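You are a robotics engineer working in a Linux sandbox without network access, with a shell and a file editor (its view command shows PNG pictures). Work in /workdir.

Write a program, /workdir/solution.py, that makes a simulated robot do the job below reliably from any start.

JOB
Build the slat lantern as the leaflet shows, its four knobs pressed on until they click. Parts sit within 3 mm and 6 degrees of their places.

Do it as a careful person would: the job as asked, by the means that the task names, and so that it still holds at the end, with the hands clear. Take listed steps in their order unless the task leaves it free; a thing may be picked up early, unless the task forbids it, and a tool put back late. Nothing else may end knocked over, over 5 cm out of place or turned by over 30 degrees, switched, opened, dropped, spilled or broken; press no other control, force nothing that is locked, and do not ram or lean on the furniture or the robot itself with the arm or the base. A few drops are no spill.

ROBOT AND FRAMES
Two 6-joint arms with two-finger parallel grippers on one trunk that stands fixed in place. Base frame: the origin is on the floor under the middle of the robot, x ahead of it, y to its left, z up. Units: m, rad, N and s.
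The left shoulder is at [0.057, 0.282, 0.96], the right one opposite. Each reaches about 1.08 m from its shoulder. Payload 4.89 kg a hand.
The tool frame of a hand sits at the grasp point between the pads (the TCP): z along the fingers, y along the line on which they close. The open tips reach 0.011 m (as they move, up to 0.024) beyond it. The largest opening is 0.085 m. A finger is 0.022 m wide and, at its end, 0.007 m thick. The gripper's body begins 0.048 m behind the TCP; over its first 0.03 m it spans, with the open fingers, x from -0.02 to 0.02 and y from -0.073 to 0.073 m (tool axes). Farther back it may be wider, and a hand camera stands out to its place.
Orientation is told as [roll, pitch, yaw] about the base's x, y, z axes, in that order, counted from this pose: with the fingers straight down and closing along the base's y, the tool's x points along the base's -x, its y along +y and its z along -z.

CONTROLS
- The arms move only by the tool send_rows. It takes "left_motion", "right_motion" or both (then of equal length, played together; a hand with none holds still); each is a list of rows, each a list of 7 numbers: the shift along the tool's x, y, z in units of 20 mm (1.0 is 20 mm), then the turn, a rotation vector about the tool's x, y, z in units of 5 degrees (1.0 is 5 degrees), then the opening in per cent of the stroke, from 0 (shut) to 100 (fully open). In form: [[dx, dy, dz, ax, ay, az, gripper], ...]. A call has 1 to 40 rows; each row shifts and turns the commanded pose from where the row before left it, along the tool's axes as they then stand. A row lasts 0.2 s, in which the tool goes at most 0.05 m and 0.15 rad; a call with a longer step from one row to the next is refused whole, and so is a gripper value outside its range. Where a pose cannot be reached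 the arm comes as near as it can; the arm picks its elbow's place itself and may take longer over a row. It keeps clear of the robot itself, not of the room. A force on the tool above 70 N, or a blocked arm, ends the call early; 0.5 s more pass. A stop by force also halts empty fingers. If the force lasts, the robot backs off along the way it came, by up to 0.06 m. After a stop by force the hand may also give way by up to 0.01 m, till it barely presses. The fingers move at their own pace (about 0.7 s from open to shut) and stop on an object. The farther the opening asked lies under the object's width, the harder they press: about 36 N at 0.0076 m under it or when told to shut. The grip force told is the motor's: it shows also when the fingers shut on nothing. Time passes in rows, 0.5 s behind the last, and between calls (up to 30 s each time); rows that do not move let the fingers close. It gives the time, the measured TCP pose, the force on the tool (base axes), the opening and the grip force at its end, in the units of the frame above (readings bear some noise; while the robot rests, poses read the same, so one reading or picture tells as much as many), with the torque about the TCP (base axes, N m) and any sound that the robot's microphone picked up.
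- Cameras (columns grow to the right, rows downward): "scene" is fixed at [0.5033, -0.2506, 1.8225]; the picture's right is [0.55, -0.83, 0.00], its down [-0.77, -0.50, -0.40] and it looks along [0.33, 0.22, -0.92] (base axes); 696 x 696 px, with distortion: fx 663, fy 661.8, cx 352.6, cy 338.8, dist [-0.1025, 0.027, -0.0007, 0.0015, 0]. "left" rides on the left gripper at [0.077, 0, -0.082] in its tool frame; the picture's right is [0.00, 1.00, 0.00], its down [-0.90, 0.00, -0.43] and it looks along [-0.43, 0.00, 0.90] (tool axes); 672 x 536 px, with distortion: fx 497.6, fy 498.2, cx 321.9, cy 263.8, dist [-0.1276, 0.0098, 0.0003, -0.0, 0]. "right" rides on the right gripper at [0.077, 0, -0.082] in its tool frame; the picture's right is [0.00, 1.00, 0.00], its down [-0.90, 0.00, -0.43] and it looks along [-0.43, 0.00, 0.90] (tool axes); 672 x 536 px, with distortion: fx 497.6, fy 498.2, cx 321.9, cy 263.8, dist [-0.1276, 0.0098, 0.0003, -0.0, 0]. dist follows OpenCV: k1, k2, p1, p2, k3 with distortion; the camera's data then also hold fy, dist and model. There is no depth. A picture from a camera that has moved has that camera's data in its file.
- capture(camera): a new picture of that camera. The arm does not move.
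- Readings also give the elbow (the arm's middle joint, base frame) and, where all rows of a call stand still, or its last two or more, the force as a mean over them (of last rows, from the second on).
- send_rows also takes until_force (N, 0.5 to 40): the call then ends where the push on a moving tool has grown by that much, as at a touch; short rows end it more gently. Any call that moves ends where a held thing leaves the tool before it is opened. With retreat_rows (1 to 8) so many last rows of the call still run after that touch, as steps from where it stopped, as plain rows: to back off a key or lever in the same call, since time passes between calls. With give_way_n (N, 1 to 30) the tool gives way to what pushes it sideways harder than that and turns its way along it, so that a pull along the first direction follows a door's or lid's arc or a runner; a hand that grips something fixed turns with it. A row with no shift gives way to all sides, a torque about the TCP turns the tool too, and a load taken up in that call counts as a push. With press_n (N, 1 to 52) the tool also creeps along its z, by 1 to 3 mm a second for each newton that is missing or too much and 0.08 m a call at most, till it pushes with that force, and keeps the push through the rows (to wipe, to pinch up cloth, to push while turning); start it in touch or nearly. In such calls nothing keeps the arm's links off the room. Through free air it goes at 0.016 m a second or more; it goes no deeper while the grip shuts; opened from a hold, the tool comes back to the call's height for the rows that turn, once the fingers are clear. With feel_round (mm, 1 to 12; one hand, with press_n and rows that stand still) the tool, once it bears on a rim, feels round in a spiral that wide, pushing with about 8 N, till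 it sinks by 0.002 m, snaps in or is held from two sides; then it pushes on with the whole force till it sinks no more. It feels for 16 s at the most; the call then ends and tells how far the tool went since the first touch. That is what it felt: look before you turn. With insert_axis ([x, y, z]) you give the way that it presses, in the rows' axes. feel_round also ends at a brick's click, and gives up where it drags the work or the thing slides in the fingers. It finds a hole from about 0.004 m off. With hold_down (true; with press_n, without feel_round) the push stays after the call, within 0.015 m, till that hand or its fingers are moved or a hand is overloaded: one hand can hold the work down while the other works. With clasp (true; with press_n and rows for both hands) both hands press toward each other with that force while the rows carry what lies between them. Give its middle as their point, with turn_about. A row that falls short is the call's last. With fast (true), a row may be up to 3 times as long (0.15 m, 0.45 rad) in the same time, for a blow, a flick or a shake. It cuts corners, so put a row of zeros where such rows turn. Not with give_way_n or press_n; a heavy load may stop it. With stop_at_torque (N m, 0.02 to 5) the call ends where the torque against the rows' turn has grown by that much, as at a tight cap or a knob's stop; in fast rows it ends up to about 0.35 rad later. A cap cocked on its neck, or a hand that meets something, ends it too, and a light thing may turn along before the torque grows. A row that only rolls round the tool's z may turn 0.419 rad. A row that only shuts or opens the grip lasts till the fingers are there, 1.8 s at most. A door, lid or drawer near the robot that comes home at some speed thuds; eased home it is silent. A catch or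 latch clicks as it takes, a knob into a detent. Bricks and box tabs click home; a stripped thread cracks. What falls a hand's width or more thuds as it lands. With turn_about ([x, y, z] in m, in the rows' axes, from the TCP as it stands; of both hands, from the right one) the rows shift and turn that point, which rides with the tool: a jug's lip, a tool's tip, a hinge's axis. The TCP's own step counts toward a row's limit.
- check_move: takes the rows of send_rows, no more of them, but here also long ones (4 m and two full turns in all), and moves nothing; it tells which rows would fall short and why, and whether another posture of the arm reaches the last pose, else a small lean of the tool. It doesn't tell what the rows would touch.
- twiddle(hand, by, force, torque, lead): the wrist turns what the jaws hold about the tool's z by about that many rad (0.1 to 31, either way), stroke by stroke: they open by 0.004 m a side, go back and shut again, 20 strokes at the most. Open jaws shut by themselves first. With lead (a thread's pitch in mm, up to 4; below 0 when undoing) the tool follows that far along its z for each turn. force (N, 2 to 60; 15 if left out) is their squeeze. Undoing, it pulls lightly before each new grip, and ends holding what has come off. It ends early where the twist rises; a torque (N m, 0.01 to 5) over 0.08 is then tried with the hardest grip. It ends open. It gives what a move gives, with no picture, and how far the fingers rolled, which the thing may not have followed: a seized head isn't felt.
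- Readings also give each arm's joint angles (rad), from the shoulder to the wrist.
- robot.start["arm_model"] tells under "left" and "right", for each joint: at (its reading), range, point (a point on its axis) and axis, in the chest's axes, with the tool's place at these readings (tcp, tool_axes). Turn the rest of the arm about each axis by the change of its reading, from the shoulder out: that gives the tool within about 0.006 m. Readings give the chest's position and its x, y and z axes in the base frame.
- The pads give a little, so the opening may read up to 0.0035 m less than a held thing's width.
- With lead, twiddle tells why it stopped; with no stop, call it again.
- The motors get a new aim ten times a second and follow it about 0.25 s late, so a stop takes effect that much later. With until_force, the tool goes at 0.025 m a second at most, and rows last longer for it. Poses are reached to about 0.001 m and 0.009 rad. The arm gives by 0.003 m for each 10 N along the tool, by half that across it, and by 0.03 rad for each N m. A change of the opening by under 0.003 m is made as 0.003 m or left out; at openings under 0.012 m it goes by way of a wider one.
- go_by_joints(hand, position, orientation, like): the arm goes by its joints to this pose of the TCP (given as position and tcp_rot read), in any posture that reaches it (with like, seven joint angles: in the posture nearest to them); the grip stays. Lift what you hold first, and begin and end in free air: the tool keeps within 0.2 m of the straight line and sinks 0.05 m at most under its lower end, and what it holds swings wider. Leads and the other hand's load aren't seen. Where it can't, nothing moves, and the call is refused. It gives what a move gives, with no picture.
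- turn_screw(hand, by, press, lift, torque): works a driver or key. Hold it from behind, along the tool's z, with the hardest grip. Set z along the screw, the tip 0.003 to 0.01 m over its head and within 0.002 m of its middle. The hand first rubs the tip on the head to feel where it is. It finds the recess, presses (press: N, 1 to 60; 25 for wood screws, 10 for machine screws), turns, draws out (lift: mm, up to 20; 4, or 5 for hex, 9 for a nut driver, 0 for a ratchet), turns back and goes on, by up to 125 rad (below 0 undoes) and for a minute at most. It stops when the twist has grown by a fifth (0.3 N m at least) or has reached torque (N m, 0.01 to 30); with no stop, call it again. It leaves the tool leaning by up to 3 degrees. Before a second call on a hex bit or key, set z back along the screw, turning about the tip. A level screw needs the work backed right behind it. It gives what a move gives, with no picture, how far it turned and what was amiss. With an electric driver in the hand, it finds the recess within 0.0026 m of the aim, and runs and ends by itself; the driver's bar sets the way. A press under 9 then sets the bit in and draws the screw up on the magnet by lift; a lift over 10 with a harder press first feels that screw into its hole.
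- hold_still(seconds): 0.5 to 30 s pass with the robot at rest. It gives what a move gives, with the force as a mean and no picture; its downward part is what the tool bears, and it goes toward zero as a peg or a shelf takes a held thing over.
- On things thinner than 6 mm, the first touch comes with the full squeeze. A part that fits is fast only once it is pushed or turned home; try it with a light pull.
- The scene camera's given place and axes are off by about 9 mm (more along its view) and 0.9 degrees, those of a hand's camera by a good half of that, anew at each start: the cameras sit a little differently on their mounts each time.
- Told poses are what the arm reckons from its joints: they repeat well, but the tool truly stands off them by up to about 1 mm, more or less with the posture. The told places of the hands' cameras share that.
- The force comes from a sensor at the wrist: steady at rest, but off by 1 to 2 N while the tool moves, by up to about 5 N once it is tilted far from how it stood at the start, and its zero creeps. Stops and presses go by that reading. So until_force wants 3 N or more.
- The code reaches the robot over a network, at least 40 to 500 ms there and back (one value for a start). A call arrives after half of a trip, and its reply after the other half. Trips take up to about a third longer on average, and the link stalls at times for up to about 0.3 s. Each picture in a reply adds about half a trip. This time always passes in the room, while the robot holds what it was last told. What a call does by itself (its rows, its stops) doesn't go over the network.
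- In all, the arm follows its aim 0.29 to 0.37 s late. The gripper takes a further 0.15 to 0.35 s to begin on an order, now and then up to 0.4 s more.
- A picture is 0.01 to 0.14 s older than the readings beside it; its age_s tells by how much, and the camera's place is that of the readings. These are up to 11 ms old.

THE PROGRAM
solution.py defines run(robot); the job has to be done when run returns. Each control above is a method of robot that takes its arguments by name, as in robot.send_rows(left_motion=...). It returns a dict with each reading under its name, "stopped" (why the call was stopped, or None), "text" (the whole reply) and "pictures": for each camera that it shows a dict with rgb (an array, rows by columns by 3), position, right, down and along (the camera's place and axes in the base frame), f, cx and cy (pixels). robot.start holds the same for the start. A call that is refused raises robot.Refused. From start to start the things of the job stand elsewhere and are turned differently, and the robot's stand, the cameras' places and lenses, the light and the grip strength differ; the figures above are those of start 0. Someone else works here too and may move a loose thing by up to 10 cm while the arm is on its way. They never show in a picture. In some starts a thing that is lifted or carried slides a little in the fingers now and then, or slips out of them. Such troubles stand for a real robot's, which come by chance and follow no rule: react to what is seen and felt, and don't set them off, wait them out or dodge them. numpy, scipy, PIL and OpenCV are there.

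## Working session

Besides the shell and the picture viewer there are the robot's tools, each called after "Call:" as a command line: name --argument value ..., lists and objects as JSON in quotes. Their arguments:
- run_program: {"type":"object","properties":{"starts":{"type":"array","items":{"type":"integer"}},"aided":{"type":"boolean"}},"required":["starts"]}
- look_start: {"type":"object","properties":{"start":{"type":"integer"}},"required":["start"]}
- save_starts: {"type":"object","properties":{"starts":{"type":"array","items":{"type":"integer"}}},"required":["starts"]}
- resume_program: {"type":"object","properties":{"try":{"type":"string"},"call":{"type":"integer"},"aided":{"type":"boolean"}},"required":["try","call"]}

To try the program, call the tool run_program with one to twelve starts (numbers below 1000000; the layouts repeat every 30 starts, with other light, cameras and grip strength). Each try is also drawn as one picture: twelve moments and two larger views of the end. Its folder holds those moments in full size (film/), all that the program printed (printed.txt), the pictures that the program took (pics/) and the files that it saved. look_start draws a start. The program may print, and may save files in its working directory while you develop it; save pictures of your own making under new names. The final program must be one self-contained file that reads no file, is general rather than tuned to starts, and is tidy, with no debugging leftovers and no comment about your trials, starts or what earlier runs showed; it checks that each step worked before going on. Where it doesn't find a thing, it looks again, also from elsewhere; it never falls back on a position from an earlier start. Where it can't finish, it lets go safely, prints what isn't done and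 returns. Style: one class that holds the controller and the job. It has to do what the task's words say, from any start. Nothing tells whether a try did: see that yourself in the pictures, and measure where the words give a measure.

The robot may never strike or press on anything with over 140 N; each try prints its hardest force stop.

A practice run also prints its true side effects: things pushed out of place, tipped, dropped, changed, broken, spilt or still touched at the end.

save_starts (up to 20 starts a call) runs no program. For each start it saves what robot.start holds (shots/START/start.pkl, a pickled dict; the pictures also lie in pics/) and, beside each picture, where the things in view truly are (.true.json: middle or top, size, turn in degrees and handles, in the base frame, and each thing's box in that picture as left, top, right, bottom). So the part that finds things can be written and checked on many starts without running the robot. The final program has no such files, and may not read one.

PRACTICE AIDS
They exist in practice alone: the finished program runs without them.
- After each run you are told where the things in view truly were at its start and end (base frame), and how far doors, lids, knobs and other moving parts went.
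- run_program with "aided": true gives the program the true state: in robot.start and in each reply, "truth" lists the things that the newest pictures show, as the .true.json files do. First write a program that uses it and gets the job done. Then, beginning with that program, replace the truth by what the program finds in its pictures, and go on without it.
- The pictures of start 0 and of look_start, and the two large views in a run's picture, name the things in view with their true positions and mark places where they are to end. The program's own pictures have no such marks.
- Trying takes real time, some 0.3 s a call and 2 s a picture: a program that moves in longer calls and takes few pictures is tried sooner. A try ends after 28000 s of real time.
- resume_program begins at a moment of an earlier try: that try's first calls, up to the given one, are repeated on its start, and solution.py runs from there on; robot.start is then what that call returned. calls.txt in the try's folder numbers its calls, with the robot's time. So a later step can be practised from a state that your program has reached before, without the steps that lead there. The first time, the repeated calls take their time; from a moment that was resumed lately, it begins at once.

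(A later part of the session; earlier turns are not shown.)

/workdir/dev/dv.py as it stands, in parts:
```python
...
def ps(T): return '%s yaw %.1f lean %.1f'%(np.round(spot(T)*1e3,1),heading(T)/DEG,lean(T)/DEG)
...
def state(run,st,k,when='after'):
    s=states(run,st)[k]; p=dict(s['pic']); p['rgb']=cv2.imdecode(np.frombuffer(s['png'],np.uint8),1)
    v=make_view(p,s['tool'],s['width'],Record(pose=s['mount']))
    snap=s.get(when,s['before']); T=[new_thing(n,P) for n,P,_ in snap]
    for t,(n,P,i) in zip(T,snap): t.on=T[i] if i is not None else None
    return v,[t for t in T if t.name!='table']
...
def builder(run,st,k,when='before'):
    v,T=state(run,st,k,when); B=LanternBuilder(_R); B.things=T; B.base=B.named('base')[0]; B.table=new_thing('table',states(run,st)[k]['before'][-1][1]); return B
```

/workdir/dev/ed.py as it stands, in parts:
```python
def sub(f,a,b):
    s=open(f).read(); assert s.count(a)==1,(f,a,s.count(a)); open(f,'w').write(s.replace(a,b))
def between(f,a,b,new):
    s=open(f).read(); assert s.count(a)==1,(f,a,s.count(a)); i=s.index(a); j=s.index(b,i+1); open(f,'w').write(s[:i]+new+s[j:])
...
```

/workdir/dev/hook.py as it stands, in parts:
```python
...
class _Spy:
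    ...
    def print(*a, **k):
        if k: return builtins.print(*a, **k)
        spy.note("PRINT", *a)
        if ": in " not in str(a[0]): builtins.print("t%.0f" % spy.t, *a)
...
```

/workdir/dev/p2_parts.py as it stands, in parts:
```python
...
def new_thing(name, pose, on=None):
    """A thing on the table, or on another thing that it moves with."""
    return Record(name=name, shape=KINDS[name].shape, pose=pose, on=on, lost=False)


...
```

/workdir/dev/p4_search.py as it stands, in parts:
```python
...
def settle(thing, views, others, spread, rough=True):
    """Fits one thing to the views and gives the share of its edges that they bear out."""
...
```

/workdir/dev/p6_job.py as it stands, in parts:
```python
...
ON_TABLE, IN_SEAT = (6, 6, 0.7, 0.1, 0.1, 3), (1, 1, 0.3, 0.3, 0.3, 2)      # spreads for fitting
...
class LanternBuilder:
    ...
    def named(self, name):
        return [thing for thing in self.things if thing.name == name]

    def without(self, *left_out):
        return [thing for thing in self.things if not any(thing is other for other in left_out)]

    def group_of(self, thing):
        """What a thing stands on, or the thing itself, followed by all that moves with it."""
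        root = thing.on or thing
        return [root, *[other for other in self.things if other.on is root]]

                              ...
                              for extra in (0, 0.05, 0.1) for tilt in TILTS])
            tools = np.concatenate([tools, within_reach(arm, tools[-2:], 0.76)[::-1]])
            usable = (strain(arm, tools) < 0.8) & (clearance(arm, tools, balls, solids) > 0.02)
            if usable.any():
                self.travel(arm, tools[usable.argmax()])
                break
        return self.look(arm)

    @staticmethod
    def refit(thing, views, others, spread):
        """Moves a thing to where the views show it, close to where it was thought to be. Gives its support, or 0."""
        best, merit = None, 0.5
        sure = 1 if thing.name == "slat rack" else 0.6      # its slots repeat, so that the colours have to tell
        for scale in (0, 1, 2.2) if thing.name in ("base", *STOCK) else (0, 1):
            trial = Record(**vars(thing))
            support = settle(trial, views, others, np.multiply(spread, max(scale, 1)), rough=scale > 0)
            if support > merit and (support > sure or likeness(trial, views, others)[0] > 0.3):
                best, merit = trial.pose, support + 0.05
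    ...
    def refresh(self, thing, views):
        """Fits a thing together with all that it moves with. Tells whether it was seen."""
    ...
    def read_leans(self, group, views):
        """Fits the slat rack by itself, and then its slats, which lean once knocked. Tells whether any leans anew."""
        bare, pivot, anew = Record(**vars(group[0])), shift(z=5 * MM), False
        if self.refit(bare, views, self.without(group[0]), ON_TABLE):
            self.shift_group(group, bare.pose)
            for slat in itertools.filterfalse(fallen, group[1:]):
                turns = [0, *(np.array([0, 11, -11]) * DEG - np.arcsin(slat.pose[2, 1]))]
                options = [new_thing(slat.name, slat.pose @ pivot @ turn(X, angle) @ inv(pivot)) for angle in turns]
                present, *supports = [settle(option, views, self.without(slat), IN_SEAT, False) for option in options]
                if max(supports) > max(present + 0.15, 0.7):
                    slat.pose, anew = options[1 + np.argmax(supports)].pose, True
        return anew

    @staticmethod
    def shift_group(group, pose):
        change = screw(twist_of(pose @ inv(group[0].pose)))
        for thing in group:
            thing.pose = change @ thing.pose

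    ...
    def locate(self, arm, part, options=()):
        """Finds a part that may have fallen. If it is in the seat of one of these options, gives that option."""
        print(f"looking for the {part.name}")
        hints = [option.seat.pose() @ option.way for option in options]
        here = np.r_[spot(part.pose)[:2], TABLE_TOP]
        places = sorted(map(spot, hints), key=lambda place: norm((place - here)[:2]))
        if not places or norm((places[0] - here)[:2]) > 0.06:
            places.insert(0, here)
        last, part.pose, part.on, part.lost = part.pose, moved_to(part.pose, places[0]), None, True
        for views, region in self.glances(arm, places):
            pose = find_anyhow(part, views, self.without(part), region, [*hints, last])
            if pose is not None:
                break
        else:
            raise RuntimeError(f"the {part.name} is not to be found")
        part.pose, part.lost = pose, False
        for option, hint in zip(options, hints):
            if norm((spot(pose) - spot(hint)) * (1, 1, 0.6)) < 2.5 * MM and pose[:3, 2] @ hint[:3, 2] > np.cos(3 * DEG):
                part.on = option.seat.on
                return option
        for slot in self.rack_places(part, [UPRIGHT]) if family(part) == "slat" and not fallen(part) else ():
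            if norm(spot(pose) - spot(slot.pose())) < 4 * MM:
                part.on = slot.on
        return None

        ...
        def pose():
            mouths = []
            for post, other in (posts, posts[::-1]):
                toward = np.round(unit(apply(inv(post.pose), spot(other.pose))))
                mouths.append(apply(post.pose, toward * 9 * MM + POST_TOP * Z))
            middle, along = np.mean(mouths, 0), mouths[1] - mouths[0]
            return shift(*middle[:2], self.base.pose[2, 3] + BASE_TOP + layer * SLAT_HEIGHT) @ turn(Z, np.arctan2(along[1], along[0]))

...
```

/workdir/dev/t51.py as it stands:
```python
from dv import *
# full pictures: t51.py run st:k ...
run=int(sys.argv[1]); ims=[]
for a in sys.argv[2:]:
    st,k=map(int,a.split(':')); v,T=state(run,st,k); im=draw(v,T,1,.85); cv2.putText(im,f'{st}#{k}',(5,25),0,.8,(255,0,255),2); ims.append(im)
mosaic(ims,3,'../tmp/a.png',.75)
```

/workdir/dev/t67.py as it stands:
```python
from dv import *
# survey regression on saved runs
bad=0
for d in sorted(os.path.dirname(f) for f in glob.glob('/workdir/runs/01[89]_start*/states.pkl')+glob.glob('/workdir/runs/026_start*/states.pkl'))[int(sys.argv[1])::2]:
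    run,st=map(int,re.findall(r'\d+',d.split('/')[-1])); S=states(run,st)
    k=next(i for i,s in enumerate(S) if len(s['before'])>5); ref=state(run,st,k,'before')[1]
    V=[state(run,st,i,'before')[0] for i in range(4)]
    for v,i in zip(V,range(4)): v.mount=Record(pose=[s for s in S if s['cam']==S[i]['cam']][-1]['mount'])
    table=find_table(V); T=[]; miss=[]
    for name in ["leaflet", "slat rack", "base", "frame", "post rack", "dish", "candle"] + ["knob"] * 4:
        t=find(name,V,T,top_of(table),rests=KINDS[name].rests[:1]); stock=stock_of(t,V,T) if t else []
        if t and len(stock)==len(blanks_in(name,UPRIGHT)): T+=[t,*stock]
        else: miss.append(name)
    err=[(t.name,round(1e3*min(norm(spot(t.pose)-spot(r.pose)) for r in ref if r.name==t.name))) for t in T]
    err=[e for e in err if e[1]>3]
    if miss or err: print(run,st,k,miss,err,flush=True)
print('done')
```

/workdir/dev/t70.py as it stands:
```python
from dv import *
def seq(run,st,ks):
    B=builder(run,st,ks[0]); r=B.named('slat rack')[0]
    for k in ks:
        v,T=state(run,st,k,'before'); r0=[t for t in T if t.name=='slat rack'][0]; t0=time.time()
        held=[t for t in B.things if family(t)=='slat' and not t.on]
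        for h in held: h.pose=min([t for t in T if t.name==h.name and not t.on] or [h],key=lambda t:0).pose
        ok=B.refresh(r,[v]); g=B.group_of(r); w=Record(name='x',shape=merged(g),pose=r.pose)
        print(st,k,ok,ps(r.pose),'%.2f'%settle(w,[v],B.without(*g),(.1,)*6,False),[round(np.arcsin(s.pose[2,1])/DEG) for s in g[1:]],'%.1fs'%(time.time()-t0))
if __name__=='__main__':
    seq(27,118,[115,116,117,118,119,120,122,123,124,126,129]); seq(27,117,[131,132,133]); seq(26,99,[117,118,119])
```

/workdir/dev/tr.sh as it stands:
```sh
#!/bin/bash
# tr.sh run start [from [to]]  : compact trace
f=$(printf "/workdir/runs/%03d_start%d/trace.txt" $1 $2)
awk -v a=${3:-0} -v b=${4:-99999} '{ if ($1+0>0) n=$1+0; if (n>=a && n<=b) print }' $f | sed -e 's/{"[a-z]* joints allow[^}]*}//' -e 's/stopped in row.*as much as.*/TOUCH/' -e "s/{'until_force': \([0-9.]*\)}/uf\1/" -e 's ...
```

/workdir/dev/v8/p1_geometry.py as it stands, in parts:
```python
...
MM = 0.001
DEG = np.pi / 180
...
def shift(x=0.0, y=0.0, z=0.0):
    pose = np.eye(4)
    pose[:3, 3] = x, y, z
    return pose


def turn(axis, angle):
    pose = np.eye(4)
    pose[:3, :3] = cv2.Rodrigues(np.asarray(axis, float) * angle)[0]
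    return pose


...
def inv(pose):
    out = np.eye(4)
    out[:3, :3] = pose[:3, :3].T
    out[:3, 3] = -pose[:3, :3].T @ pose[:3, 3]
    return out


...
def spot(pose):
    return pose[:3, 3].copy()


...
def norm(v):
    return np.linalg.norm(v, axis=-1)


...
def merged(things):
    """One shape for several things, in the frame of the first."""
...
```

```bash
cd /workdir/dev; W=170 ./tr.sh 27 117 | grep -n "" | awk -F: '$1>0' | grep -n "808\|looking" | head -20; W=170 ./tr.sh 27 117 > ../tmp/t117.txt; wc -l ../tmp/t117.txt; grep -n "slipped" ../tmp/t117.txt
```

```text
98:98:PRINT looking for the dish
225:225:PRINT looking for the corner post
486:486:PRINT looking for the red slat
516:516:PRINT looking for the red slat
563:563:PRINT looking for the red slat
623:623:416 t808 L install/bring/step/put_right/carry/put/travel/let_go/back_off r7 p [842.5,224.2,926.2] F [-0.8,-0.5,-1.2] w 54.4 
625:625:PRINT looking for the red slat
808:808:556 LOOK#150 left install/bring/step/put_right/carry/put
884:884:PRINT looking for the red slat
1146:1146:808 t1463 L install/bring/step/put_right/carry/put/steer r2 p [895.4,233.1,865.4] F [-1.2,-1.2,-1.2] w 38.9 
1187:1187:PRINT looking for the red slat
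1235:1235:PRINT looking for the red slat
1413:1413:1005 t1808 L install/bring/step/put_right/carry/put/steer r2 p [896.0,233.6,870.0] F [-1.4,-1.1,-0.6] w 38.9 
1481:1481:PRINT looking for the red slat
1529:1529:PRINT looking for the slat rack
1732:1732:PRINT looking for the red slat
1762 ../tmp/t117.txt
97:PRINT the dish has slipped out of the fingers
224:PRINT the corner post has slipped out of the fingers
485:PRINT the red slat has slipped out of the fingers
624:PRINT the red slat has slipped out of the fingers
```

```bash
cd /workdir/dev; sed -n 600,735p ../tmp/t117.txt | cut -c1-165
```

```text
 refit red slat d [-0.06,-0.57,0.26] [-0.0,-0.01,0.31] sup 0.83/161
 refit red slat d [0.01,-0.01,0.04] [-0.0,-0.07,-0.02] sup 0.83/160
 TAKE red slat left w39 tilt 40->50 its rack cost 1.0
401 t783 L install/bring/step/put_right/carry/take/take/reach_for/travel r8 p [763.9,389.9,817.8] F [1.1,-1.4,1.4] w 54.0 
402 LOOK#113 left install/bring/step/put_right/carry/take/take/reach_for
 refit red slat d [-0.92,0.51,-1.19] [0.01,-0.02,-0.09] sup 0.61/116 0.73/116
403 t785 L install/bring/step/put_right/carry/take/take/reach_for r4 p [746.7,389.4,796.9] F [1.2,-1.4,1.5] w 54.0 
404 t787 L install/bring/step/put_right/carry/take/take/reach_for r5 uf6.0 p [734.6,390.3,782.3] F [1.7,-1.7,1.8] w 53.6 
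405 LOOK#114 left install/bring/step/put_right/carry/take/take/reach_for
 refit red slat d [0.11,-0.01,-0.46] [0.0,0.0,-0.08] sup 0.81/98
406 t790 L install/bring/step/put_right/carry/take/take/reach_for r7 uf6.0 p [717.8,389.8,762.4] F [1.6,-1.2,3.0] w 54.0 
407 LOOK#115 left install/bring/step/put_right/carry/take/take/reach_for
 refit red slat d [-0.25,0.22,-0.04] [0.0,-0.0,-0.01] sup 0.73/100 0.71/100
408 t792 L install/bring/step/put_right/carry/take/take/reach_for r2 p [717.7,389.8,762.4] F [0.2,-1.4,4.9] w 54.0 
409 t794 L install/bring/step/put_right/carry/take/take/shut_on/set_opening r1 p [719.2,389.3,764.5] F [1.7,-0.7,9.7] w 38.9 
410 t796 L install/bring/step/put_right/carry/take/take r5 p [717.9,389.5,783.9] F [1.2,-1.4,0.8] w 38.9 
411 LOOK#116 left install/bring/step/put_right/carry/take/take
 fit_load red slat d [0.89,-0.69,3.52] [0.03,-3.13,-0.05] sup 0.55/40 0.78/39 0.84/40
PRINT DROP red slat row 14/22 [852.0,269.0,892.0]
412 t801 L install/bring/step/put_right/carry/put/travel r19 p [893.3,232.3,879.1] F [-1.1,-0.5,-0.6] w 0.0 
413 t803 L install/bring/step/put_right/carry/put/travel r1 p [893.3,232.3,879.0] F [-1.2,-0.6,-0.5] w 0.0 
414 t804 L install/bring/step/put_right/carry/put/travel r1 p [893.3,232.3,879.0] F [-1.2,-0.8,-0.4] w 0.0 
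415 t805 L install/bring/step/put_right/carry/put/travel/let_go/set_opening r1 p [893.3,232.3,879.0] F [-1.1,-0.6,-0.2] w 54.4 
416 t808 L install/bring/step/put_right/carry/put/travel/let_go/back_off r7 p [842.5,224.2,926.2] F [-0.8,-0.5,-1.2] w 54.4 
PRINT the red slat has slipped out of the fingers
PRINT looking for the red slat
417 t812 L install/bring/step/put_right/carry/locate/glances/peer/travel r15 p [902.2,277.2,963.7] F [-1.2,-1.0,0.4] w 85.2 
418 LOOK#117 left install/bring/step/put_right/carry/locate/glances/peer
419 t815 L install/bring/step/put_right/carry/locate/glances/peer/travel r11 p [885.4,258.4,963.3] F [-0.1,-0.5,0.4] w 85.2 
420 LOOK#118 left install/bring/step/put_right/carry/locate/glances/peer
421 t819 L install/bring/step/put_right/carry/locate/glances/peer/travel r11 p [894.6,235.4,963.2] F [0.0,-0.5,0.2] w 85.2 
422 LOOK#119 left install/bring/step/put_right/carry/locate/glances/peer
 FOUND red slat ([915.2,317.0,767.5],'z',[-0.58,-0.82,0.02],'x',[-0.71,0.49,-0.5]) 0.84/40
 TAKE red slat left w39 tilt 30->0 a spare place cost 0.1
423 t829 L install/bring/step/put_right/carry/take/take/reach_for/travel r15 p [891.3,311.8,863.9] F [-1.9,-0.8,0.3] w 50.4 
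424 LOOK#120 left install/bring/step/put_right/carry/take/take/reach_for
 refit red slat d [-0.09,0.27,-0.69] [0.01,0.0,0.37] sup 0.69/100 0.73/99
425 t831 L install/bring/step/put_right/carry/take/take/reach_for r4 p [900.6,304.9,841.5] F [-2.1,-0.1,0.5] w 50.4 
426 t833 L install/bring/step/put_right/carry/take/take/reach_for r6 uf6.0 p [910.0,298.8,824.9] F [-1.9,-0.7,0.5] w 50.4 
427 LOOK#121 left install/bring/step/put_right/carry/take/take/reach_for
 refit red slat d [0.48,-0.25,-0.55] [0.01,-0.0,0.01] sup 0.81/98
428 t836 L install/bring/step/put_right/carry/take/take/reach_for r7 uf6.0 p [919.1,290.7,802.3] F [-1.9,-0.7,0.5] w 50.4 
429 LOOK#122 left install/bring/step/put_right/carry/take/take/reach_for
 refit red slat d [-0.04,0.11,-0.14] [0.0,-0.0,-0.13] sup 0.75/96 0.75/96
430 t838 L install/bring/step/put_right/carry/take/take/reach_for r2 p [920.1,290.6,802.3] F [-1.8,-0.5,0.4] w 50.4 
431 t840 L install/bring/step/put_right/carry/take/take/shut_on/set_opening r1 p [920.0,291.4,802.3] F [-1.9,-0.7,0.4] w 39.1 
432 t842 L install/bring/step/put_right/carry/take/take r5 p [920.2,291.4,824.4] F [-1.5,-0.7,-0.6] w 39.1 
433 LOOK#123 left install/bring/step/put_right/carry/take/take
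 fit_load red slat d [-0.15,0.29,0.08] [0.12,0.02,0.14] sup 0.84/27
434 t846 L install/bring/step/put_right/carry/put/travel r15 p [723.3,389.1,796.5] F [-0.4,-1.1,0.5] w 39.1 
435 LOOK#124 left install/bring/step/put_right/carry/put
 fit_load red slat d [-0.07,-0.06,0.04] [0.0,-0.0,0.09] sup 0.89/26
436 t848 L install/bring/step/put_right/carry/put/steer r2 p [723.1,390.2,796.5] F [-0.2,-1.1,0.2] w 39.1 
437 t850 L install/bring/step/put_right/carry/put/steer r2 p [724.4,390.3,796.4] F [-0.6,-1.0,0.6] w 38.9 
438 t851 L install/bring/step/put_right/carry/put/steer r2 p [723.2,390.3,796.7] F [-0.4,-0.7,0.3] w 38.9 
439 t852 L install/bring/step/put_right/carry/put/steer r2 p [723.3,390.3,796.6] F [-0.5,-0.6,0.5] w 38.9 
440 t855 L install/bring/step/put_right/carry/put r9 uf4.0 p [723.9,389.6,766.6] F [-0.5,-1.2,0.9] w 38.9 
441 LOOK#125 left install/bring/step/put_right/carry/put
442 t857 L install/bring/step/put_right/carry/put/steer r2 p [723.9,390.2,767.2] F [-0.5,-1.1,0.4] w 38.9 
443 t858 L install/bring/step/put_right/carry/put/lower/meets r4 uf4.0 p [723.9,390.3,765.1] F [-0.4,-1.0,1.1] w 38.9 TOUCH {'TOUCH
444 t860 L install/bring/step/put_right/carry/put/let_go/set_opening r1 p [723.9,390.3,765.0] F [-0.3,-1.0,0.4] w 50.8 
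445 t862 L install/bring/step/put_right/carry/put/let_go/back_off r7 p [723.9,390.0,835.1] F [-0.1,-0.8,0.0] w 50.8 
446 t864 L install/bring/step/put_right/carry/sits/peer/travel r5 p [704.5,409.5,822.2] F [0.1,-1.1,0.2] w 50.8 
447 LOOK#126 left install/bring/step/put_right/carry/sits/peer
 refit red slat d [0.42,-0.16,-0.27] [0.0,-0.0,0.43] sup 0.79/162
 refit red slat d [0.04,-0.04,0.14] [-0.08,-0.19,-0.01] sup 0.82/160
 TAKE red slat left w39 tilt 40->50 its rack cost 1.0
448 t867 L install/bring/step/put_right/carry/take/take/reach_for/travel r8 p [764.5,390.3,816.9] F [0.7,-1.5,1.5] w 54.8 
449 LOOK#127 left install/bring/step/put_right/carry/take/take/reach_for
 refit red slat d [0.08,0.05,0.31] [-0.0,0.01,-0.12] sup 0.59/116 0.59/116
450 t869 L install/bring/step/put_right/carry/take/take/reach_for r4 p [748.0,389.7,798.6] F [1.2,-1.6,2.0] w 54.4 
451 t872 L install/bring/step/put_right/carry/take/take/reach_for r6 uf6.0 p [735.4,390.1,782.9] F [1.5,-1.7,2.0] w 54.4 
452 LOOK#128 left install/bring/step/put_right/carry/take/take/reach_for
 refit red slat d [-0.22,-0.07,-0.16] [0.0,0.0,0.03] sup 0.67/98 0.67/98
453 t874 L install/bring/step/put_right/carry/take/take/reach_for r7 uf6.0 p [719.8,389.6,763.4] F [1.4,-1.5,1.6] w 54.4 
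454 LOOK#129 left install/bring/step/put_right/carry/take/take/reach_for
 refit red slat d [0.31,0.02,0.38] [0.0,0.0,0.02] sup 0.60/100 0.60/100
455 t876 L install/bring/step/put_right/carry/take/take/reach_for r2 p [718.9,390.5,764.3] F [1.4,-1.6,1.9] w 54.8 
456 t879 L install/bring/step/put_right/carry/take/take/shut_on/set_opening r1 p [719.0,390.5,764.4] F [0.2,-1.9,5.2] w 38.9 
457 t880 L install/bring/step/put_right/carry/take/take r5 p [719.3,390.5,786.3] F [1.0,-1.7,0.8] w 38.9 
458 LOOK#130 left install/bring/step/put_right/carry/take/take
 fit_load red slat d [-0.44,0.57,0.04] [0.24,0.23,0.3] sup 0.95/40
459 t887 L install/bring/step/put_right/carry/put/travel r23 p [889.8,231.1,864.3] F [-1.2,-0.4,-0.8] w 38.9 
460 LOOK#131 left install/bring/step/put_right/carry/put
 fit_load red slat d [0.06,0.04,-0.04] [0.01,-0.03,-0.01] sup 0.98/40
 refit slat rack d [6.16,0.71,-0.45] [-0.01,0.06,-0.14] sup 0.41/202 0.60/249 0.63/249
461 t889 L install/bring/step/put_right/carry/put/steer r3 p [896.7,232.4,865.3] F [-1.6,-0.7,-1.1] w 38.9 
462 t892 L install/bring/step/put_right/carry/put r9 uf4.0 p [896.7,232.4,835.9] F [-1.5,-0.8,-0.5] w 38.9 
463 LOOK#132 left install/bring/step/put_right/carry/put
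 refit slat rack d [-0.63,0.07,0.11] [0.03,0.01,0.04] sup 0.54/276 0.54/276 0.54/276
464 t894 L install/bring/step/put_right/carry/put/steer r2 p [896.7,232.4,835.9] F [-1.3,-0.7,-0.8] w 38.9 
465 t896 L install/bring/step/put_right/carry/put/steer r2 p [896.7,232.4,835.9] F [-1.4,-0.5,-0.5] w 38.9 
466 t897 L install/bring/step/put_right/carry/put/steer r2 p [895.8,233.2,835.6] F [-1.1,-0.6,-1.1] w 38.9 
467 t898 L install/bring/step/put_right/carry/put/steer r2 p [895.8,233.2,835.6] F [-1.2,-0.7,-1.0] w 38.9 
468 t900 L install/bring/step/put_right/carry/put/lower/meets r5 uf4.0 p [895.9,233.3,833.5] F [-1.0,-0.7,-0.1] w 38.9 TOUCH {'TOUCH
469 t903 L install/bring/step/put_right/carry/put r9 p [895.7,233.3,864.5] F [-1.4,-0.9,-1.5] w 38.9 
470 LOOK#133 left install/bring/step/put_right/carry/put
 fit_load red slat d [0.01,-0.0,0.0] [-0.0,0.03,-0.01] sup 0.98/40
 refit slat rack d [0.16,0.21,0.19] [-0.01,0.01,-0.01] sup 0.54/200 0.54/200 0.54/200
471 t905 L install/bring/step/put_right/carry/put/steer r2 p [895.8,233.2,865.4] F [-1.4,-0.8,-1.3] w 38.9 
472 t906 L install/bring/step/put_right/carry/put/steer r2 p [895.8,233.2,865.3] F [-1.4,-0.9,-1.5] w 38.9 
473 t908 L install/bring/step/put_right/carry/put/steer r2 p [896.9,232.2,865.3] F [-1.4,-0.5,-1.2] w 38.9 
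474 t909 L install/bring/step/put_right/carry/put/steer r2 p [895.8,233.1,864.3] F [-1.0,-0.4,-1.3] w 38.9 
475 t912 L install/bring/step/put_right/carry/put r9 uf4.0 p [895.9,233.1,836.5] F [-1.3,-0.4,-0.5] w 38.9 
476 LOOK#134 left install/bring/step/put_right/carry/put
 refit slat rack d [-0.24,-0.09,0.05] [0.0,0.05,-0.04] sup 0.52/276 0.52/276 0.54/277
477 t914 L install/bring/step/put_right/carry/put/steer r2 p [895.9,231.9,836.5] F [-1.3,-0.1,-0.7] w 38.9 
478 t916 L install/bring/step/put_right/carry/put/steer r2 p [896.5,233.0,835.5] F [-1.5,-0.7,-1.1] w 38.9 
479 t917 L install/bring/step/put_right/carry/put/steer r2 p [895.7,232.4,835.6] F [-1.5,-0.4,-1.0] w 38.9 
480 t919 L install/bring/step/put_right/carry/put/lower/meets r5 uf4.0 p [896.0,232.2,833.5] F [-0.9,-0.3,-0.2] w 38.9 TOUCH {'TOUCH
481 t922 L install/bring/step/put_right/carry/put r9 p [895.8,232.0,865.0] F [-1.3,-0.6,-1.5] w 38.9 
482 LOOK#135 left install/bring/step/put_right/carry/put
 fit_load red slat d [-0.02,-0.02,0.01] [-0.0,0.06,-0.02] sup 0.98/40
 refit slat rack d [0.09,-0.27,-0.02] [-0.0,0.01,0.01] sup 0.53/198 0.44/199 0.53/199
483 t924 L install/bring/step/put_right/carry/put/steer r2 p [896.9,232.4,864.6] F [-1.3,-0.6,-1.5] w 38.9 
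484 t927 L install/bring/step/put_right/carry/put r9 uf4.0 p [897.0,232.2,835.5] F [-1.3,-0.5,-0.3] w 38.9 
485 LOOK#136 left install/bring/step/put_right/carry/put
 refit slat rack d [0.04,0.21,-0.19] [0.02,0.04,-0.03] sup 0.55/275 0.55/275 0.55/275
486 t930 L install/bring/step/put_right/carry/put/lower/meets r5 uf4.0 p [896.6,232.1,833.4] F [-1.2,-0.8,0.4] w 38.9 TOUCH {'TOUCH
487 t933 L install/bring/step/put_right/carry/put r9 p [896.7,232.2,864.9] F [-1.3,-0.6,-1.4] w 38.9 
488 LOOK#137 left install/bring/step/put_right/carry/put
 fit_load red slat d [-0.02,0.01,0.0] [-0.0,0.05,0.01] sup 0.98/40
 refit slat rack d [0.07,-0.03,0.27] [-0.01,0.02,0.04] sup 0.55/196 0.55/196 0.54/196
489 t935 L install/bring/step/put_right/carry/put/steer r2 p [895.5,232.1,864.6] F [-1.2,-0.4,-1.3] w 38.9 
490 t936 L install/bring/step/put_right/carry/put/steer r2 p [895.5,232.1,864.5] F [-1.3,-0.4,-1.2] w 38.9 
491 t938 L install/bring/step/put_right/carry/put/steer r2 p [895.7,233.0,864.4] F [-1.2,-0.6,-1.3] w 38.9 
492 t939 L install/bring/step/put_right/carry/put/steer r2 p [895.7,233.0,864.3] F [-1.0,-0.7,-1.2] w 38.9 
493 t942 L install/bring/step/put_right/carry/put r9 uf4.0 p [894.9,232.1,836.4] F [-1.1,-0.6,-0.5] w 38.9 
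494 LOOK#138 left install/bring/step/put_right/carry/put
 refit slat rack d [-0.37,-0.17,-0.09] [0.03,0.02,0.05] sup 0.55/276 0.55/276 0.54/276
495 t944 L install/bring/step/put_right/carry/put/steer r2 p [894.8,232.1,836.4] F [-1.3,-0.3,-0.6] w 38.9 
496 t946 L install/bring/step/put_right/carry/put/steer r2 p [894.8,232.1,836.4] F [-1.1,-0.2,-0.3] w 38.9 
497 t947 L install/bring/step/put_right/carry/put/steer r2 p [895.0,232.2,835.3] F [-1.6,-0.5,-0.3] w 38.9 
498 t948 L install/bring/step/put_right/carry/put/steer r2 p [894.8,232.9,836.0] F [-1.4,-0.7,-0.5] w 38.9 
499 t950 L install/bring/step/put_right/carry/put/lower/meets r6 uf4.0 p [894.8,232.8,833.6] F [-1.1,-0.7,0.4] w 38.9 TOUCH {'TOUCH
500 t953 L install/bring/step/put_right/carry/put r9 p [894.5,232.7,864.7] F [-1.5,-0.5,-1.3] w 38.9 
```

```bash
cd /workdir/dev; export OMP_NUM_THREADS=1; python t51.py 27 117:117 117:118 117:119 117:120 117:121 117:122; cat p2_parts.py
```

```text
# ---------------------------------------------------------------- the parts
# Shapes are given in mm. Each has its origin in the middle of its foot, a post at its shoulder.

TABLE_TOP = 0.74
BASE_TOP = 28 * MM
RECESS_DEPTH = 4 * MM
DISH_FLOOR = 4 * MM
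POST_TOP = 120 * MM
TENON = 17 * MM
PIN = 26 * MM
SLAT_HEIGHT = 39 * MM
FRAME_TOP = 12 * MM
HANDLE = 50 * MM
KNOB_HEIGHT = 24 * MM
SOCKETS = rectangle(55, 55)
POST_PLACES = [shift(x * MM, 0, 26 * MM) for x in (-93, -31, 31, 93)]
SLAT_PLACES = [shift(31 * k * MM, 0, 6 * MM) @ turn(Z, 90 * DEG) for k in range(-4, 5)]
LAYERS = "red", "yellow", "teal"


def base_shape():
    return shape([box((-75, 75), (-75, 75), (0, 28), "walnut")],
                 [prism(rectangle(74.9, 74.9), (0, 28), step=6), circle(26.85, 28, weight=0.5),
                  *[loop(rectangle(6.5, 6.5, *centre), 28, step=1.5, weight=2) for centre in SOCKETS]])


def post_shape(paint, grooves):
    """A post with a groove in its +x face and, if it has two, one in its +y face."""
    p, g, b, top = 11.85, 3.8, 5.9, 120
    corners = [(-p, -p), (p, -p), *([(p, -g), (b, -g), (b, g), (p, g)] if grooves else []), (p, p)]
    plan = [((-p, b), (-p, b)), ((b, p), (-p, -g)), ((b, p), (g, p))]
    if grooves == 2:
        corners += [(g, p), (g, b), (-g, b), (-g, p)]
        plan += [((-p, -g), (b, p)), ((g, b), (b, p))]
    else:
        plan += [((-p, b), (b, p))]
    corners = np.array(corners + [(-p, p)])
    solids = [box(x, y, (0, top), paint) for x, y in plan]
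    solids += [box((-6, 6), (-6, 6), (-17, 0), "beech"), rod(3.5, (top, 146), "beech")]
    edges = [loop(corners, top, step=1.2, trim=0.6), loop(corners, 0, step=1.2, trim=0.6, weight=0.7),
             *[line((*c, 0), (*c, top), weight=1 if np.abs(c).min() == p else 0.4) for c in corners],
             prism(rectangle(6, 6), (0, -17), foot=0.1, step=2, weight=0.5), circle(3.5, top, count=16, weight=0.5)]
    return shape(solids, edges, [lathe([(3.5, top), (3.5, 142.4), (1.3, 146)], 1.3)])


def slat_shape(paint):
    l, t, h = 48.2, 2.85, 39
    edges = [line((-l, y, z), (l, y, z), 3) for y in (-t, t) for z in (0, h)]
    edges += [line((x, -t, z), (x, t, z), 0.6) for x in (-l, l) for z in (0, h)]
    edges += [line((*c, 0), (*c, h), 2.5) for c in rectangle(l, t)]
    return shape([box((-l, l), (-t, t), (0, h), paint)], edges)


def frame_shape():
    """The top frame; its handle runs along x."""
    handle = shift(z=HANDLE) @ turn(Y, 90 * DEG)
    solids = [box(x, y, (0, 12), "walnut") for s in (-1, 1) for x, y in (((-75, 75), (40 * s, 75 * s)), ((40 * s, 75 * s), (-40, 40)))]
    solids += [rod(8, (-31.5, 31.5), "beech", handle), rod(2, (-55, 55), None, handle),
               *[rod(2, (12, 50), None, shift(x * MM)) for x in (-55, 55)]]
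    edges = [prism(rectangle(74.9, 74.9), (0, 12), step=5), prism(rectangle(40, 40), (0, 12), step=5),
             *[circle(4.2, 12, *centre, count=24) for centre in SOCKETS],
             *[circle(8, z, count=16, weight=0.5, pose=handle) for z in (-31.3, 31.3)]]
    return shape(solids, edges, [lathe([(8, -31), (8, 31)], 3, handle)])


def knob_shape():
    profile = [(9, 0), (10.93, 1.9), (10.93, 15.5), (8.5, 21), (5.3, 23.2), (0.5, 24)]
    return shape([rod(9, (0, 20), "brass"), rod(10.93, (1.9, 15.5), "brass"), rod(5.3, (20, 23.3), "brass")],
                 [circle(9, 0)], [lathe(profile, 1.2)], 5 * MM)


def dish_shape():
    return shape([rod(25.1, (0, 19.6), "brass"), rod(26, (0.9, 19.1), "brass")],
                 [circle(20.15, 19.6, weight=0.6), circle(25.55, 19.55, count=50, weight=0.3)],
                 [lathe([(25.1, 0), (26, 0.9), (26, 19.1), (25.1, 20)])])


def candle_shape():
    return shape([rod(18.8, (0, 68.5), "wax"), rod(1, (68.5, 77))], [circle(18.7, 68.5, weight=0.7), circle(18.7, 0.8, weight=0.5)],
                 [lathe([(18.8, 1), (18.8, 68)], 3)])


def post_rack_shape():
    return shape([box((-124.8, 124.8), (-27.9, 27.9), (0, 25.8), "beech")], [prism(rectangle(124.8, 27.9), (0, 25.8))])


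def slat_rack_shape():
    slots = [loop(rectangle(4, 49.8, place[0, 3] / MM), 15.7, step=6) for place in SLAT_PLACES]
    return shape([box((-139.8, 139.8), (-56.9, 56.9), (0, 15.7), "beech")],
                 [prism(rectangle(139.8, 56.9), (0, 15.7)), *slots], ball=12 * MM)


def leaflet_shape():
    """A board that leans back along +x from its lower edge, on a prop."""
    board = shift(z=5.5 * MM) @ turn(Y, 30 * DEG)
    corners = apply(board, np.array([(0, -210, 0), (0, 210, 0), (0, 210, 297), (0, -210, 297)]) * MM) / MM
    return shape([box((0, 4), (-210, 210), (0, 297), "paper", board), box((100, 180), (-210, 210), (0, 160))],
                 [line(a, b, 8) for a, b in zip(corners, np.roll(corners, -1, 0))], ball=0.04)


def table_shape():
    """The table top, from the middle of its near edge, and the wall beyond its right end."""
    return shape([box((0, 700), (-698, 698), (-60, 0)), box((-900, 900), (-745, -1000), (-700, 1500))],
                 [line((0, -690, 0), (0, 690, 0), 20), *[line((10, y, 0), (500, y, 0), 8) for y in (-698, 698)]], ball=1)


def tip_reach(width):
    """How far the fingertips stand out beyond the TCP at this opening."""
    return np.sqrt((57.15 * MM) ** 2 - (width / 2 - 5.67 * MM) ** 2) - 32.66 * MM


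@functools.lru_cache(256)
def gripper_shape(width):
    """The gripper in its tool frame, with the edges of the finger pads."""
    tip = tip_reach(width) / MM
    solids = [box((-19, 19), (-24, 24), (-48, -66)), box((-19, 19), (-43, 43), (-66, -97)),
              box((-54, -35), (-18, 18), (-84, -130))]
    edges = []
    for side in (-1, 1):
        face, skin, outer, spine, knuckle = side * (width / 2 / MM + np.array([0.05, 1.65, 6.65, 13, 32]))
        solids += [box((-11, 11), (face, outer), (tip - 37.7, tip - 2)), box((-8, 8), (face, outer), (tip - 6.6, tip)),
                   box((-7.5, 7.5), (outer, spine), (tip - 40, tip - 6.5)), box((-13, 13), (face + side, spine + side * 2), (tip - 39, -55)),
                   box((-13, 13), (spine, knuckle), (tip - 42, tip - 56))]
        top, foot = np.array([knuckle - side * 5, tip - 51]), np.array([side * 62, -78])
        slant = turn(X, np.arctan2(*(top - foot) * (-1, 1)))
        solids.append(box((-14, 14), (-7, 7), (-7, norm(top - foot) + 3), pose=shift(0, *foot * MM) @ slant))
        edges += [line((11, skin, tip - 32.7), (11, skin, tip - 4.8), 1), line((11, outer, tip - 29.7), (11, outer, tip - 4.8), 1),
                  line((9.4, face, tip - 1.22), (9.4, outer, tip - 1.22), 0.5), line((-11, face, tip - 37.66), (-11, face, tip - 4.8), 1),
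                  line((-6.2, face, tip), (6.2, face, tip), 1), line((-11, face, tip - 37.66), (-11, skin + side * 1.5, tip - 37.66), 0.5, trim=0.5)]
    return shape(solids, edges, ball=9 * MM)


CAMERA_MOUNT = shift(0.077, 0, -0.082) @ turn(Y, -25.5 * DEG) @ turn(Z, 90 * DEG)
CAMERA = shape([box((-13, 13), (-13, 13), (-26, 0)), box((-6, 6), (0, 50), (-27, -15))])
UPRIGHT = np.eye(4)
LYING = {"dish": shift(-10 * MM, 0, 26 * MM) @ turn(Y, 90 * DEG),
         "candle": shift(-34 * MM, 0, 19 * MM) @ turn(Y, 90 * DEG),
         "knob": shift(-11 * MM, 0, 11 * MM) @ turn(Y, 90 * DEG),
         "post": shift(-60 * MM, 0, 12 * MM) @ turn(Y, 90 * DEG),
         "slat": shift(0, 19.5 * MM, 2.85 * MM) @ turn(X, 90 * DEG)}
HEIGHTS = {"dish": 20 * MM, "candle": 68.5 * MM, "knob": KNOB_HEIGHT, "post": POST_TOP, "slat": SLAT_HEIGHT,
           "frame": FRAME_TOP}
UPSIDE_DOWN = {name: shift(z=height) @ turn(X, np.pi) for name, height in HEIGHTS.items()}
ON_END = shift(-19.5 * MM, 0, 48.2 * MM) @ turn(Y, 90 * DEG)


def kind(form, *rests):
    """A kind of thing. Each rest is a way in which it lies on the table, with the range of headings to try (degrees)."""
    return Record(shape=form, rests=rests)


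def round_kind(form, lying):
    return kind(form, (UPRIGHT, 0, 0), *[(lying, yaw, yaw) for yaw in range(0, 360, 20)])


KINDS = {
    "table": kind(table_shape()),
    "leaflet": kind(leaflet_shape(), (UPRIGHT, -28, 30)),
    "base": kind(base_shape(), (UPRIGHT, -45, 45)),
    "frame": kind(frame_shape(), (UPRIGHT, 0, 180)),
    "post rack": kind(post_rack_shape(), (UPRIGHT, -90, 90)),
    "slat rack": kind(slat_rack_shape(), (UPRIGHT, -90, 90)),
    "dish": round_kind(dish_shape(), LYING["dish"]),
    "candle": round_kind(candle_shape(), LYING["candle"]),
    "knob": round_kind(knob_shape(), LYING["knob"]),
    "corner post": kind(post_shape("white", 2)),
    "door post": kind(post_shape("walnut", 1)),
    "any post": kind(post_shape("any post", 0)),
    "any slat": kind(slat_shape("any slat")),
    **{f"{paint} slat": kind(slat_shape(paint)) for paint in LAYERS},
}
ROUND = "dish", "candle", "knob"
STOCK = {"post rack": ("any post", POST_PLACES), "slat rack": ("any slat", SLAT_PLACES)}


def new_thing(name, pose, on=None):
    """A thing on the table, or on another thing that it moves with."""
    return Record(name=name, shape=KINDS[name].shape, pose=pose, on=on, lost=False)


def family(thing):
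    return thing.name.split()[-1]


def top_height(thing):
    balls = carried_balls(thing.pose, thing.shape)
    return (balls[:, 2] + balls[:, 3]).max()


def fallen(thing):
    up = thing.pose[2, 2]
    return (abs(up) if family(thing) == "slat" else up) < np.cos((60 if thing.name == "frame" else 20) * DEG)


def flipped(thing, pose):
    """The pose of a part that fills the same room upside down."""
    return pose @ UPSIDE_DOWN[family(thing)]
```

View /workdir/tmp/a.png

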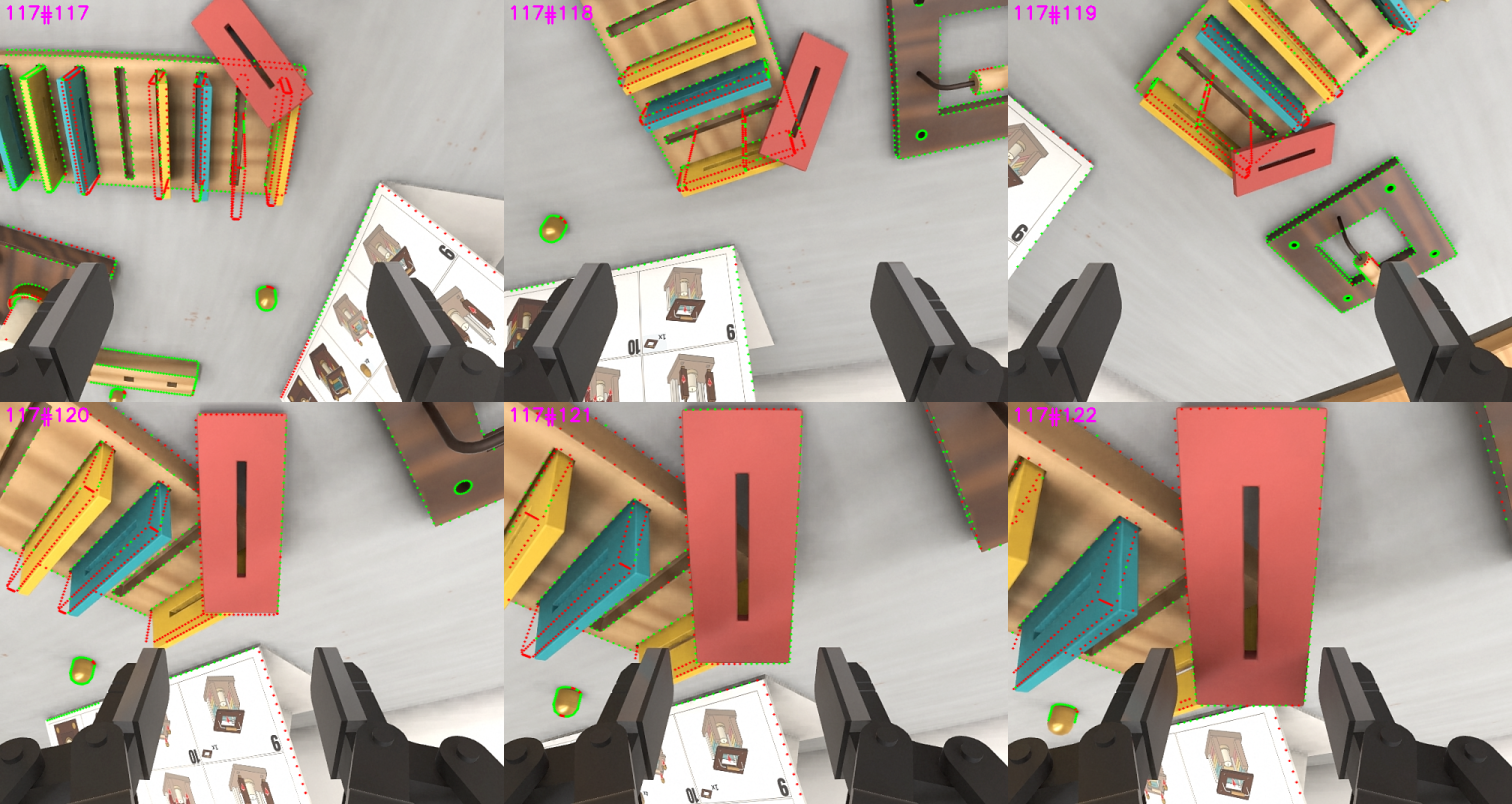

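```bash
cd /workdir/dev; export OMP_NUM_THREADS=1; cat ed.py; cat > t71.py <<'E'
from dv import *
def one(run,st,ks,k0=None):
    B=builder(run,st,k0 or ks[0]); r=B.named('slat rack')[0]; V=[state(run,st,k,'before')[0] for k in ks]
    g=B.group_of(r); print(st,ks,'prior',ps(r.pose))
    bare=Record(**vars(r)); print(' bare',B.refit(bare,V,B.without(r),ON_TABLE),ps(bare.pose))
    t0=time.time(); ok=B.refresh(r,V); w=Record(name='x',shape=merged(g),pose=r.pose)
    print(' ',ok,ps(r.pose),'%.2f'%settle(w,V,B.without(*g),(.1,)*6,False),[round(np.arcsin(s.pose[2,1])/DEG) for s in g[1:]],'%.1fs'%(time.time()-t0))
one(27,117,[131]); one(27,117,[132],131); one(27,117,[117,118,119])
E
python t71.py
```

```text
def sub(f,a,b):
    s=open(f).read(); assert s.count(a)==1,(f,a,s.count(a)); open(f,'w').write(s.replace(a,b))
def between(f,a,b,new):
    s=open(f).read(); assert s.count(a)==1,(f,a,s.count(a)); i=s.index(a); j=s.index(b,i+1); open(f,'w').write(s[:i]+new+s[j:])
J='/workdir/dev/p6_job.py'
117 [131] prior [819.6 219.9 739.8] yaw 9.4 lean 0.2
 bare 0 [819.6 219.9 739.8] yaw 9.4 lean 0.2
  True [825.8 220.6 739.3] yaw 9.3 lean 0.2 0.59 [0, 0, 0, 0, 0, 0, 0] 0.9s
117 [132] prior [819.6 219.9 739.8] yaw 9.4 lean 0.2
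 bare 0 [819.6 219.9 739.8] yaw 9.4 lean 0.2
  True [825.2 220.7 739.4] yaw 9.3 lean 0.2 0.54 [0, 0, 0, 0, 0, 0, 0] 0.8s
117 [117, 118, 119] prior [819.6 219.9 739.8] yaw 9.4 lean 0.2
 bare 0.7702530754069796 [819.5 219.8 740. ] yaw 9.5 lean 0.2
  True [819.5 219.8 740. ] yaw 9.5 lean 0.2 0.81 [0, 0, 0, 0, 11, 11, 11] 1.8s
```

```bash
cd /workdir/dev; export OMP_NUM_THREADS=1; cat > e22.py <<'E'
from ed import *
between(J,'        bare, pivot, anew = Record','    @staticmethod\n    def shift_group','''        bare, pivot, anew = Record(**vars(group[0])), shift(z=5 * MM), False
        self.refit(bare, views, self.without(group[0]), ON_TABLE)
        self.shift_group(group, bare.pose)
        for slat in itertools.filterfalse(fallen, group[1:]):
            turns = [0, *(np.array([0, 11, -11]) * DEG - np.arcsin(slat.pose[2, 1]))]
            options = [new_thing(slat.name, slat.pose @ pivot @ turn(X, angle) @ inv(pivot)) for angle in turns]
            present, *supports = [settle(option, views, self.without(slat), IN_SEAT, False) for option in options]
            if max(supports) > max(present + 0.15, 0.7):
                slat.pose, anew = options[1 + np.argmax(supports)].pose, True
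        return anew

''')
sub(J,'''        part.pose, part.lost = pose, False
''','''        part.pose, part.lost = pose, False
        for rack in self.named("slat rack"):
            if norm((spot(rack.pose) - here)[:2]) < 0.22:
                self.refresh(rack, views)
''')
E
python e22.py; python t71.py; python t70.py
```

```text
117 [131] prior [819.6 219.9 739.8] yaw 9.4 lean 0.2
 bare 0 [819.6 219.9 739.8] yaw 9.4 lean 0.2
  True [819.7 219.9 739.8] yaw 9.4 lean 0.2 0.99 [0, 0, 0, 0, 11, 11, 11] 1.1s
117 [132] prior [819.6 219.9 739.8] yaw 9.4 lean 0.2
 bare 0 [819.6 219.9 739.8] yaw 9.4 lean 0.2
  True [819.7 219.9 739.8] yaw 9.4 lean 0.2 0.88 [0, 0, 0, 0, 11, 11, 11] 1.1s
117 [117, 118, 119] prior [819.6 219.9 739.8] yaw 9.4 lean 0.2
 bare 0.7702530754069796 [819.5 219.8 740. ] yaw 9.5 lean 0.2
  True [819.5 219.8 740. ] yaw 9.5 lean 0.2 0.81 [0, 0, 0, 0, 11, 11, 11] 2.0s
118 115 True [768.5 107.9 740.3] yaw -3.7 lean 0.2 0.77 [0, 0, 0, 0] 0.5s
118 116 True [768.4 108.3 740.3] yaw -3.8 lean 0.2 0.89 [0, 0, 0, -11] 0.6s
118 117 True [768.8 107.8 739.9] yaw -3.6 lean 0.2 0.95 [0, 0, 0, -11] 0.1s
118 118 True [768.9 107.9 740.1] yaw -3.5 lean 0.2 0.93 [0, 0, -11, -11] 0.6s
118 119 True [768.7 107.8 740.3] yaw -3.6 lean 0.1 0.99 [0, 0, -11, -11] 0.1s
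118 120 True [768.6 107.7 740.1] yaw -3.5 lean 0.1 0.99 [0, 0, -11, -11] 0.1s
118 122 True [768.7 107.8 740.3] yaw -3.6 lean 0.0 0.97 [0, 0, -11, -11] 0.1s
118 123 True [769.1 108.  740.5] yaw -3.5 lean 0.0 0.84 [0, 0, -11, -11] 0.2s
118 124 True [768.7 107.7 740.4] yaw -3.4 lean 0.0 0.94 [0, 0, -11, -11] 0.1s
118 126 True [768.9 107.8 739.9] yaw -3.5 lean 0.1 0.89 [0, -11, -11, -11] 0.6s
118 129 True [769.  107.8 740.1] yaw -3.5 lean 0.1 0.84 [0, -11, -11, -11] 0.2s
117 131 True [819.7 219.9 739.8] yaw 9.4 lean 0.2 0.99 [0, 0, 0, 0, 11, 11, 11] 1.0s
117 132 True [819.4 220.  739.8] yaw 9.4 lean 0.2 0.90 [0, 0, 0, 0, 11, 11, 11] 0.1s
117 133 True [819.6 220.4 739.8] yaw 9.3 lean 0.2 0.99 [0, 0, 0, 0, 11, 11, 11] 0.1s
99 117 True [822.9 161.5 740.4] yaw -1.9 lean 0.1 0.96 [11, 0, 0, 0, 0, 0] 0.5s
99 118 True [823.1 161.7 740.7] yaw -2.0 lean 0.2 0.94 [11, 0, 0, 0, 0, 0] 0.1s
99 119 True [822.9 161.6 740.6] yaw -1.9 lean 0.2 0.87 [11, 0, 0, 0, 0, 0] 0.1s
```

```bash
cd /workdir/dev; export OMP_NUM_THREADS=1; (timeout 570 python t67.py 0 > ../tmp/t67_0.txt 2>&1 &) ; timeout 570 python t67.py 1 > ../tmp/t67_1.txt 2>&1; sleep 5; tail -22 ../tmp/t67_0.txt | cut -c1-150; tail -22 ../tmp/t67_1.txt | cut -c1-150
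```

```text
done
18 76 4 ['knob'] []
done
```

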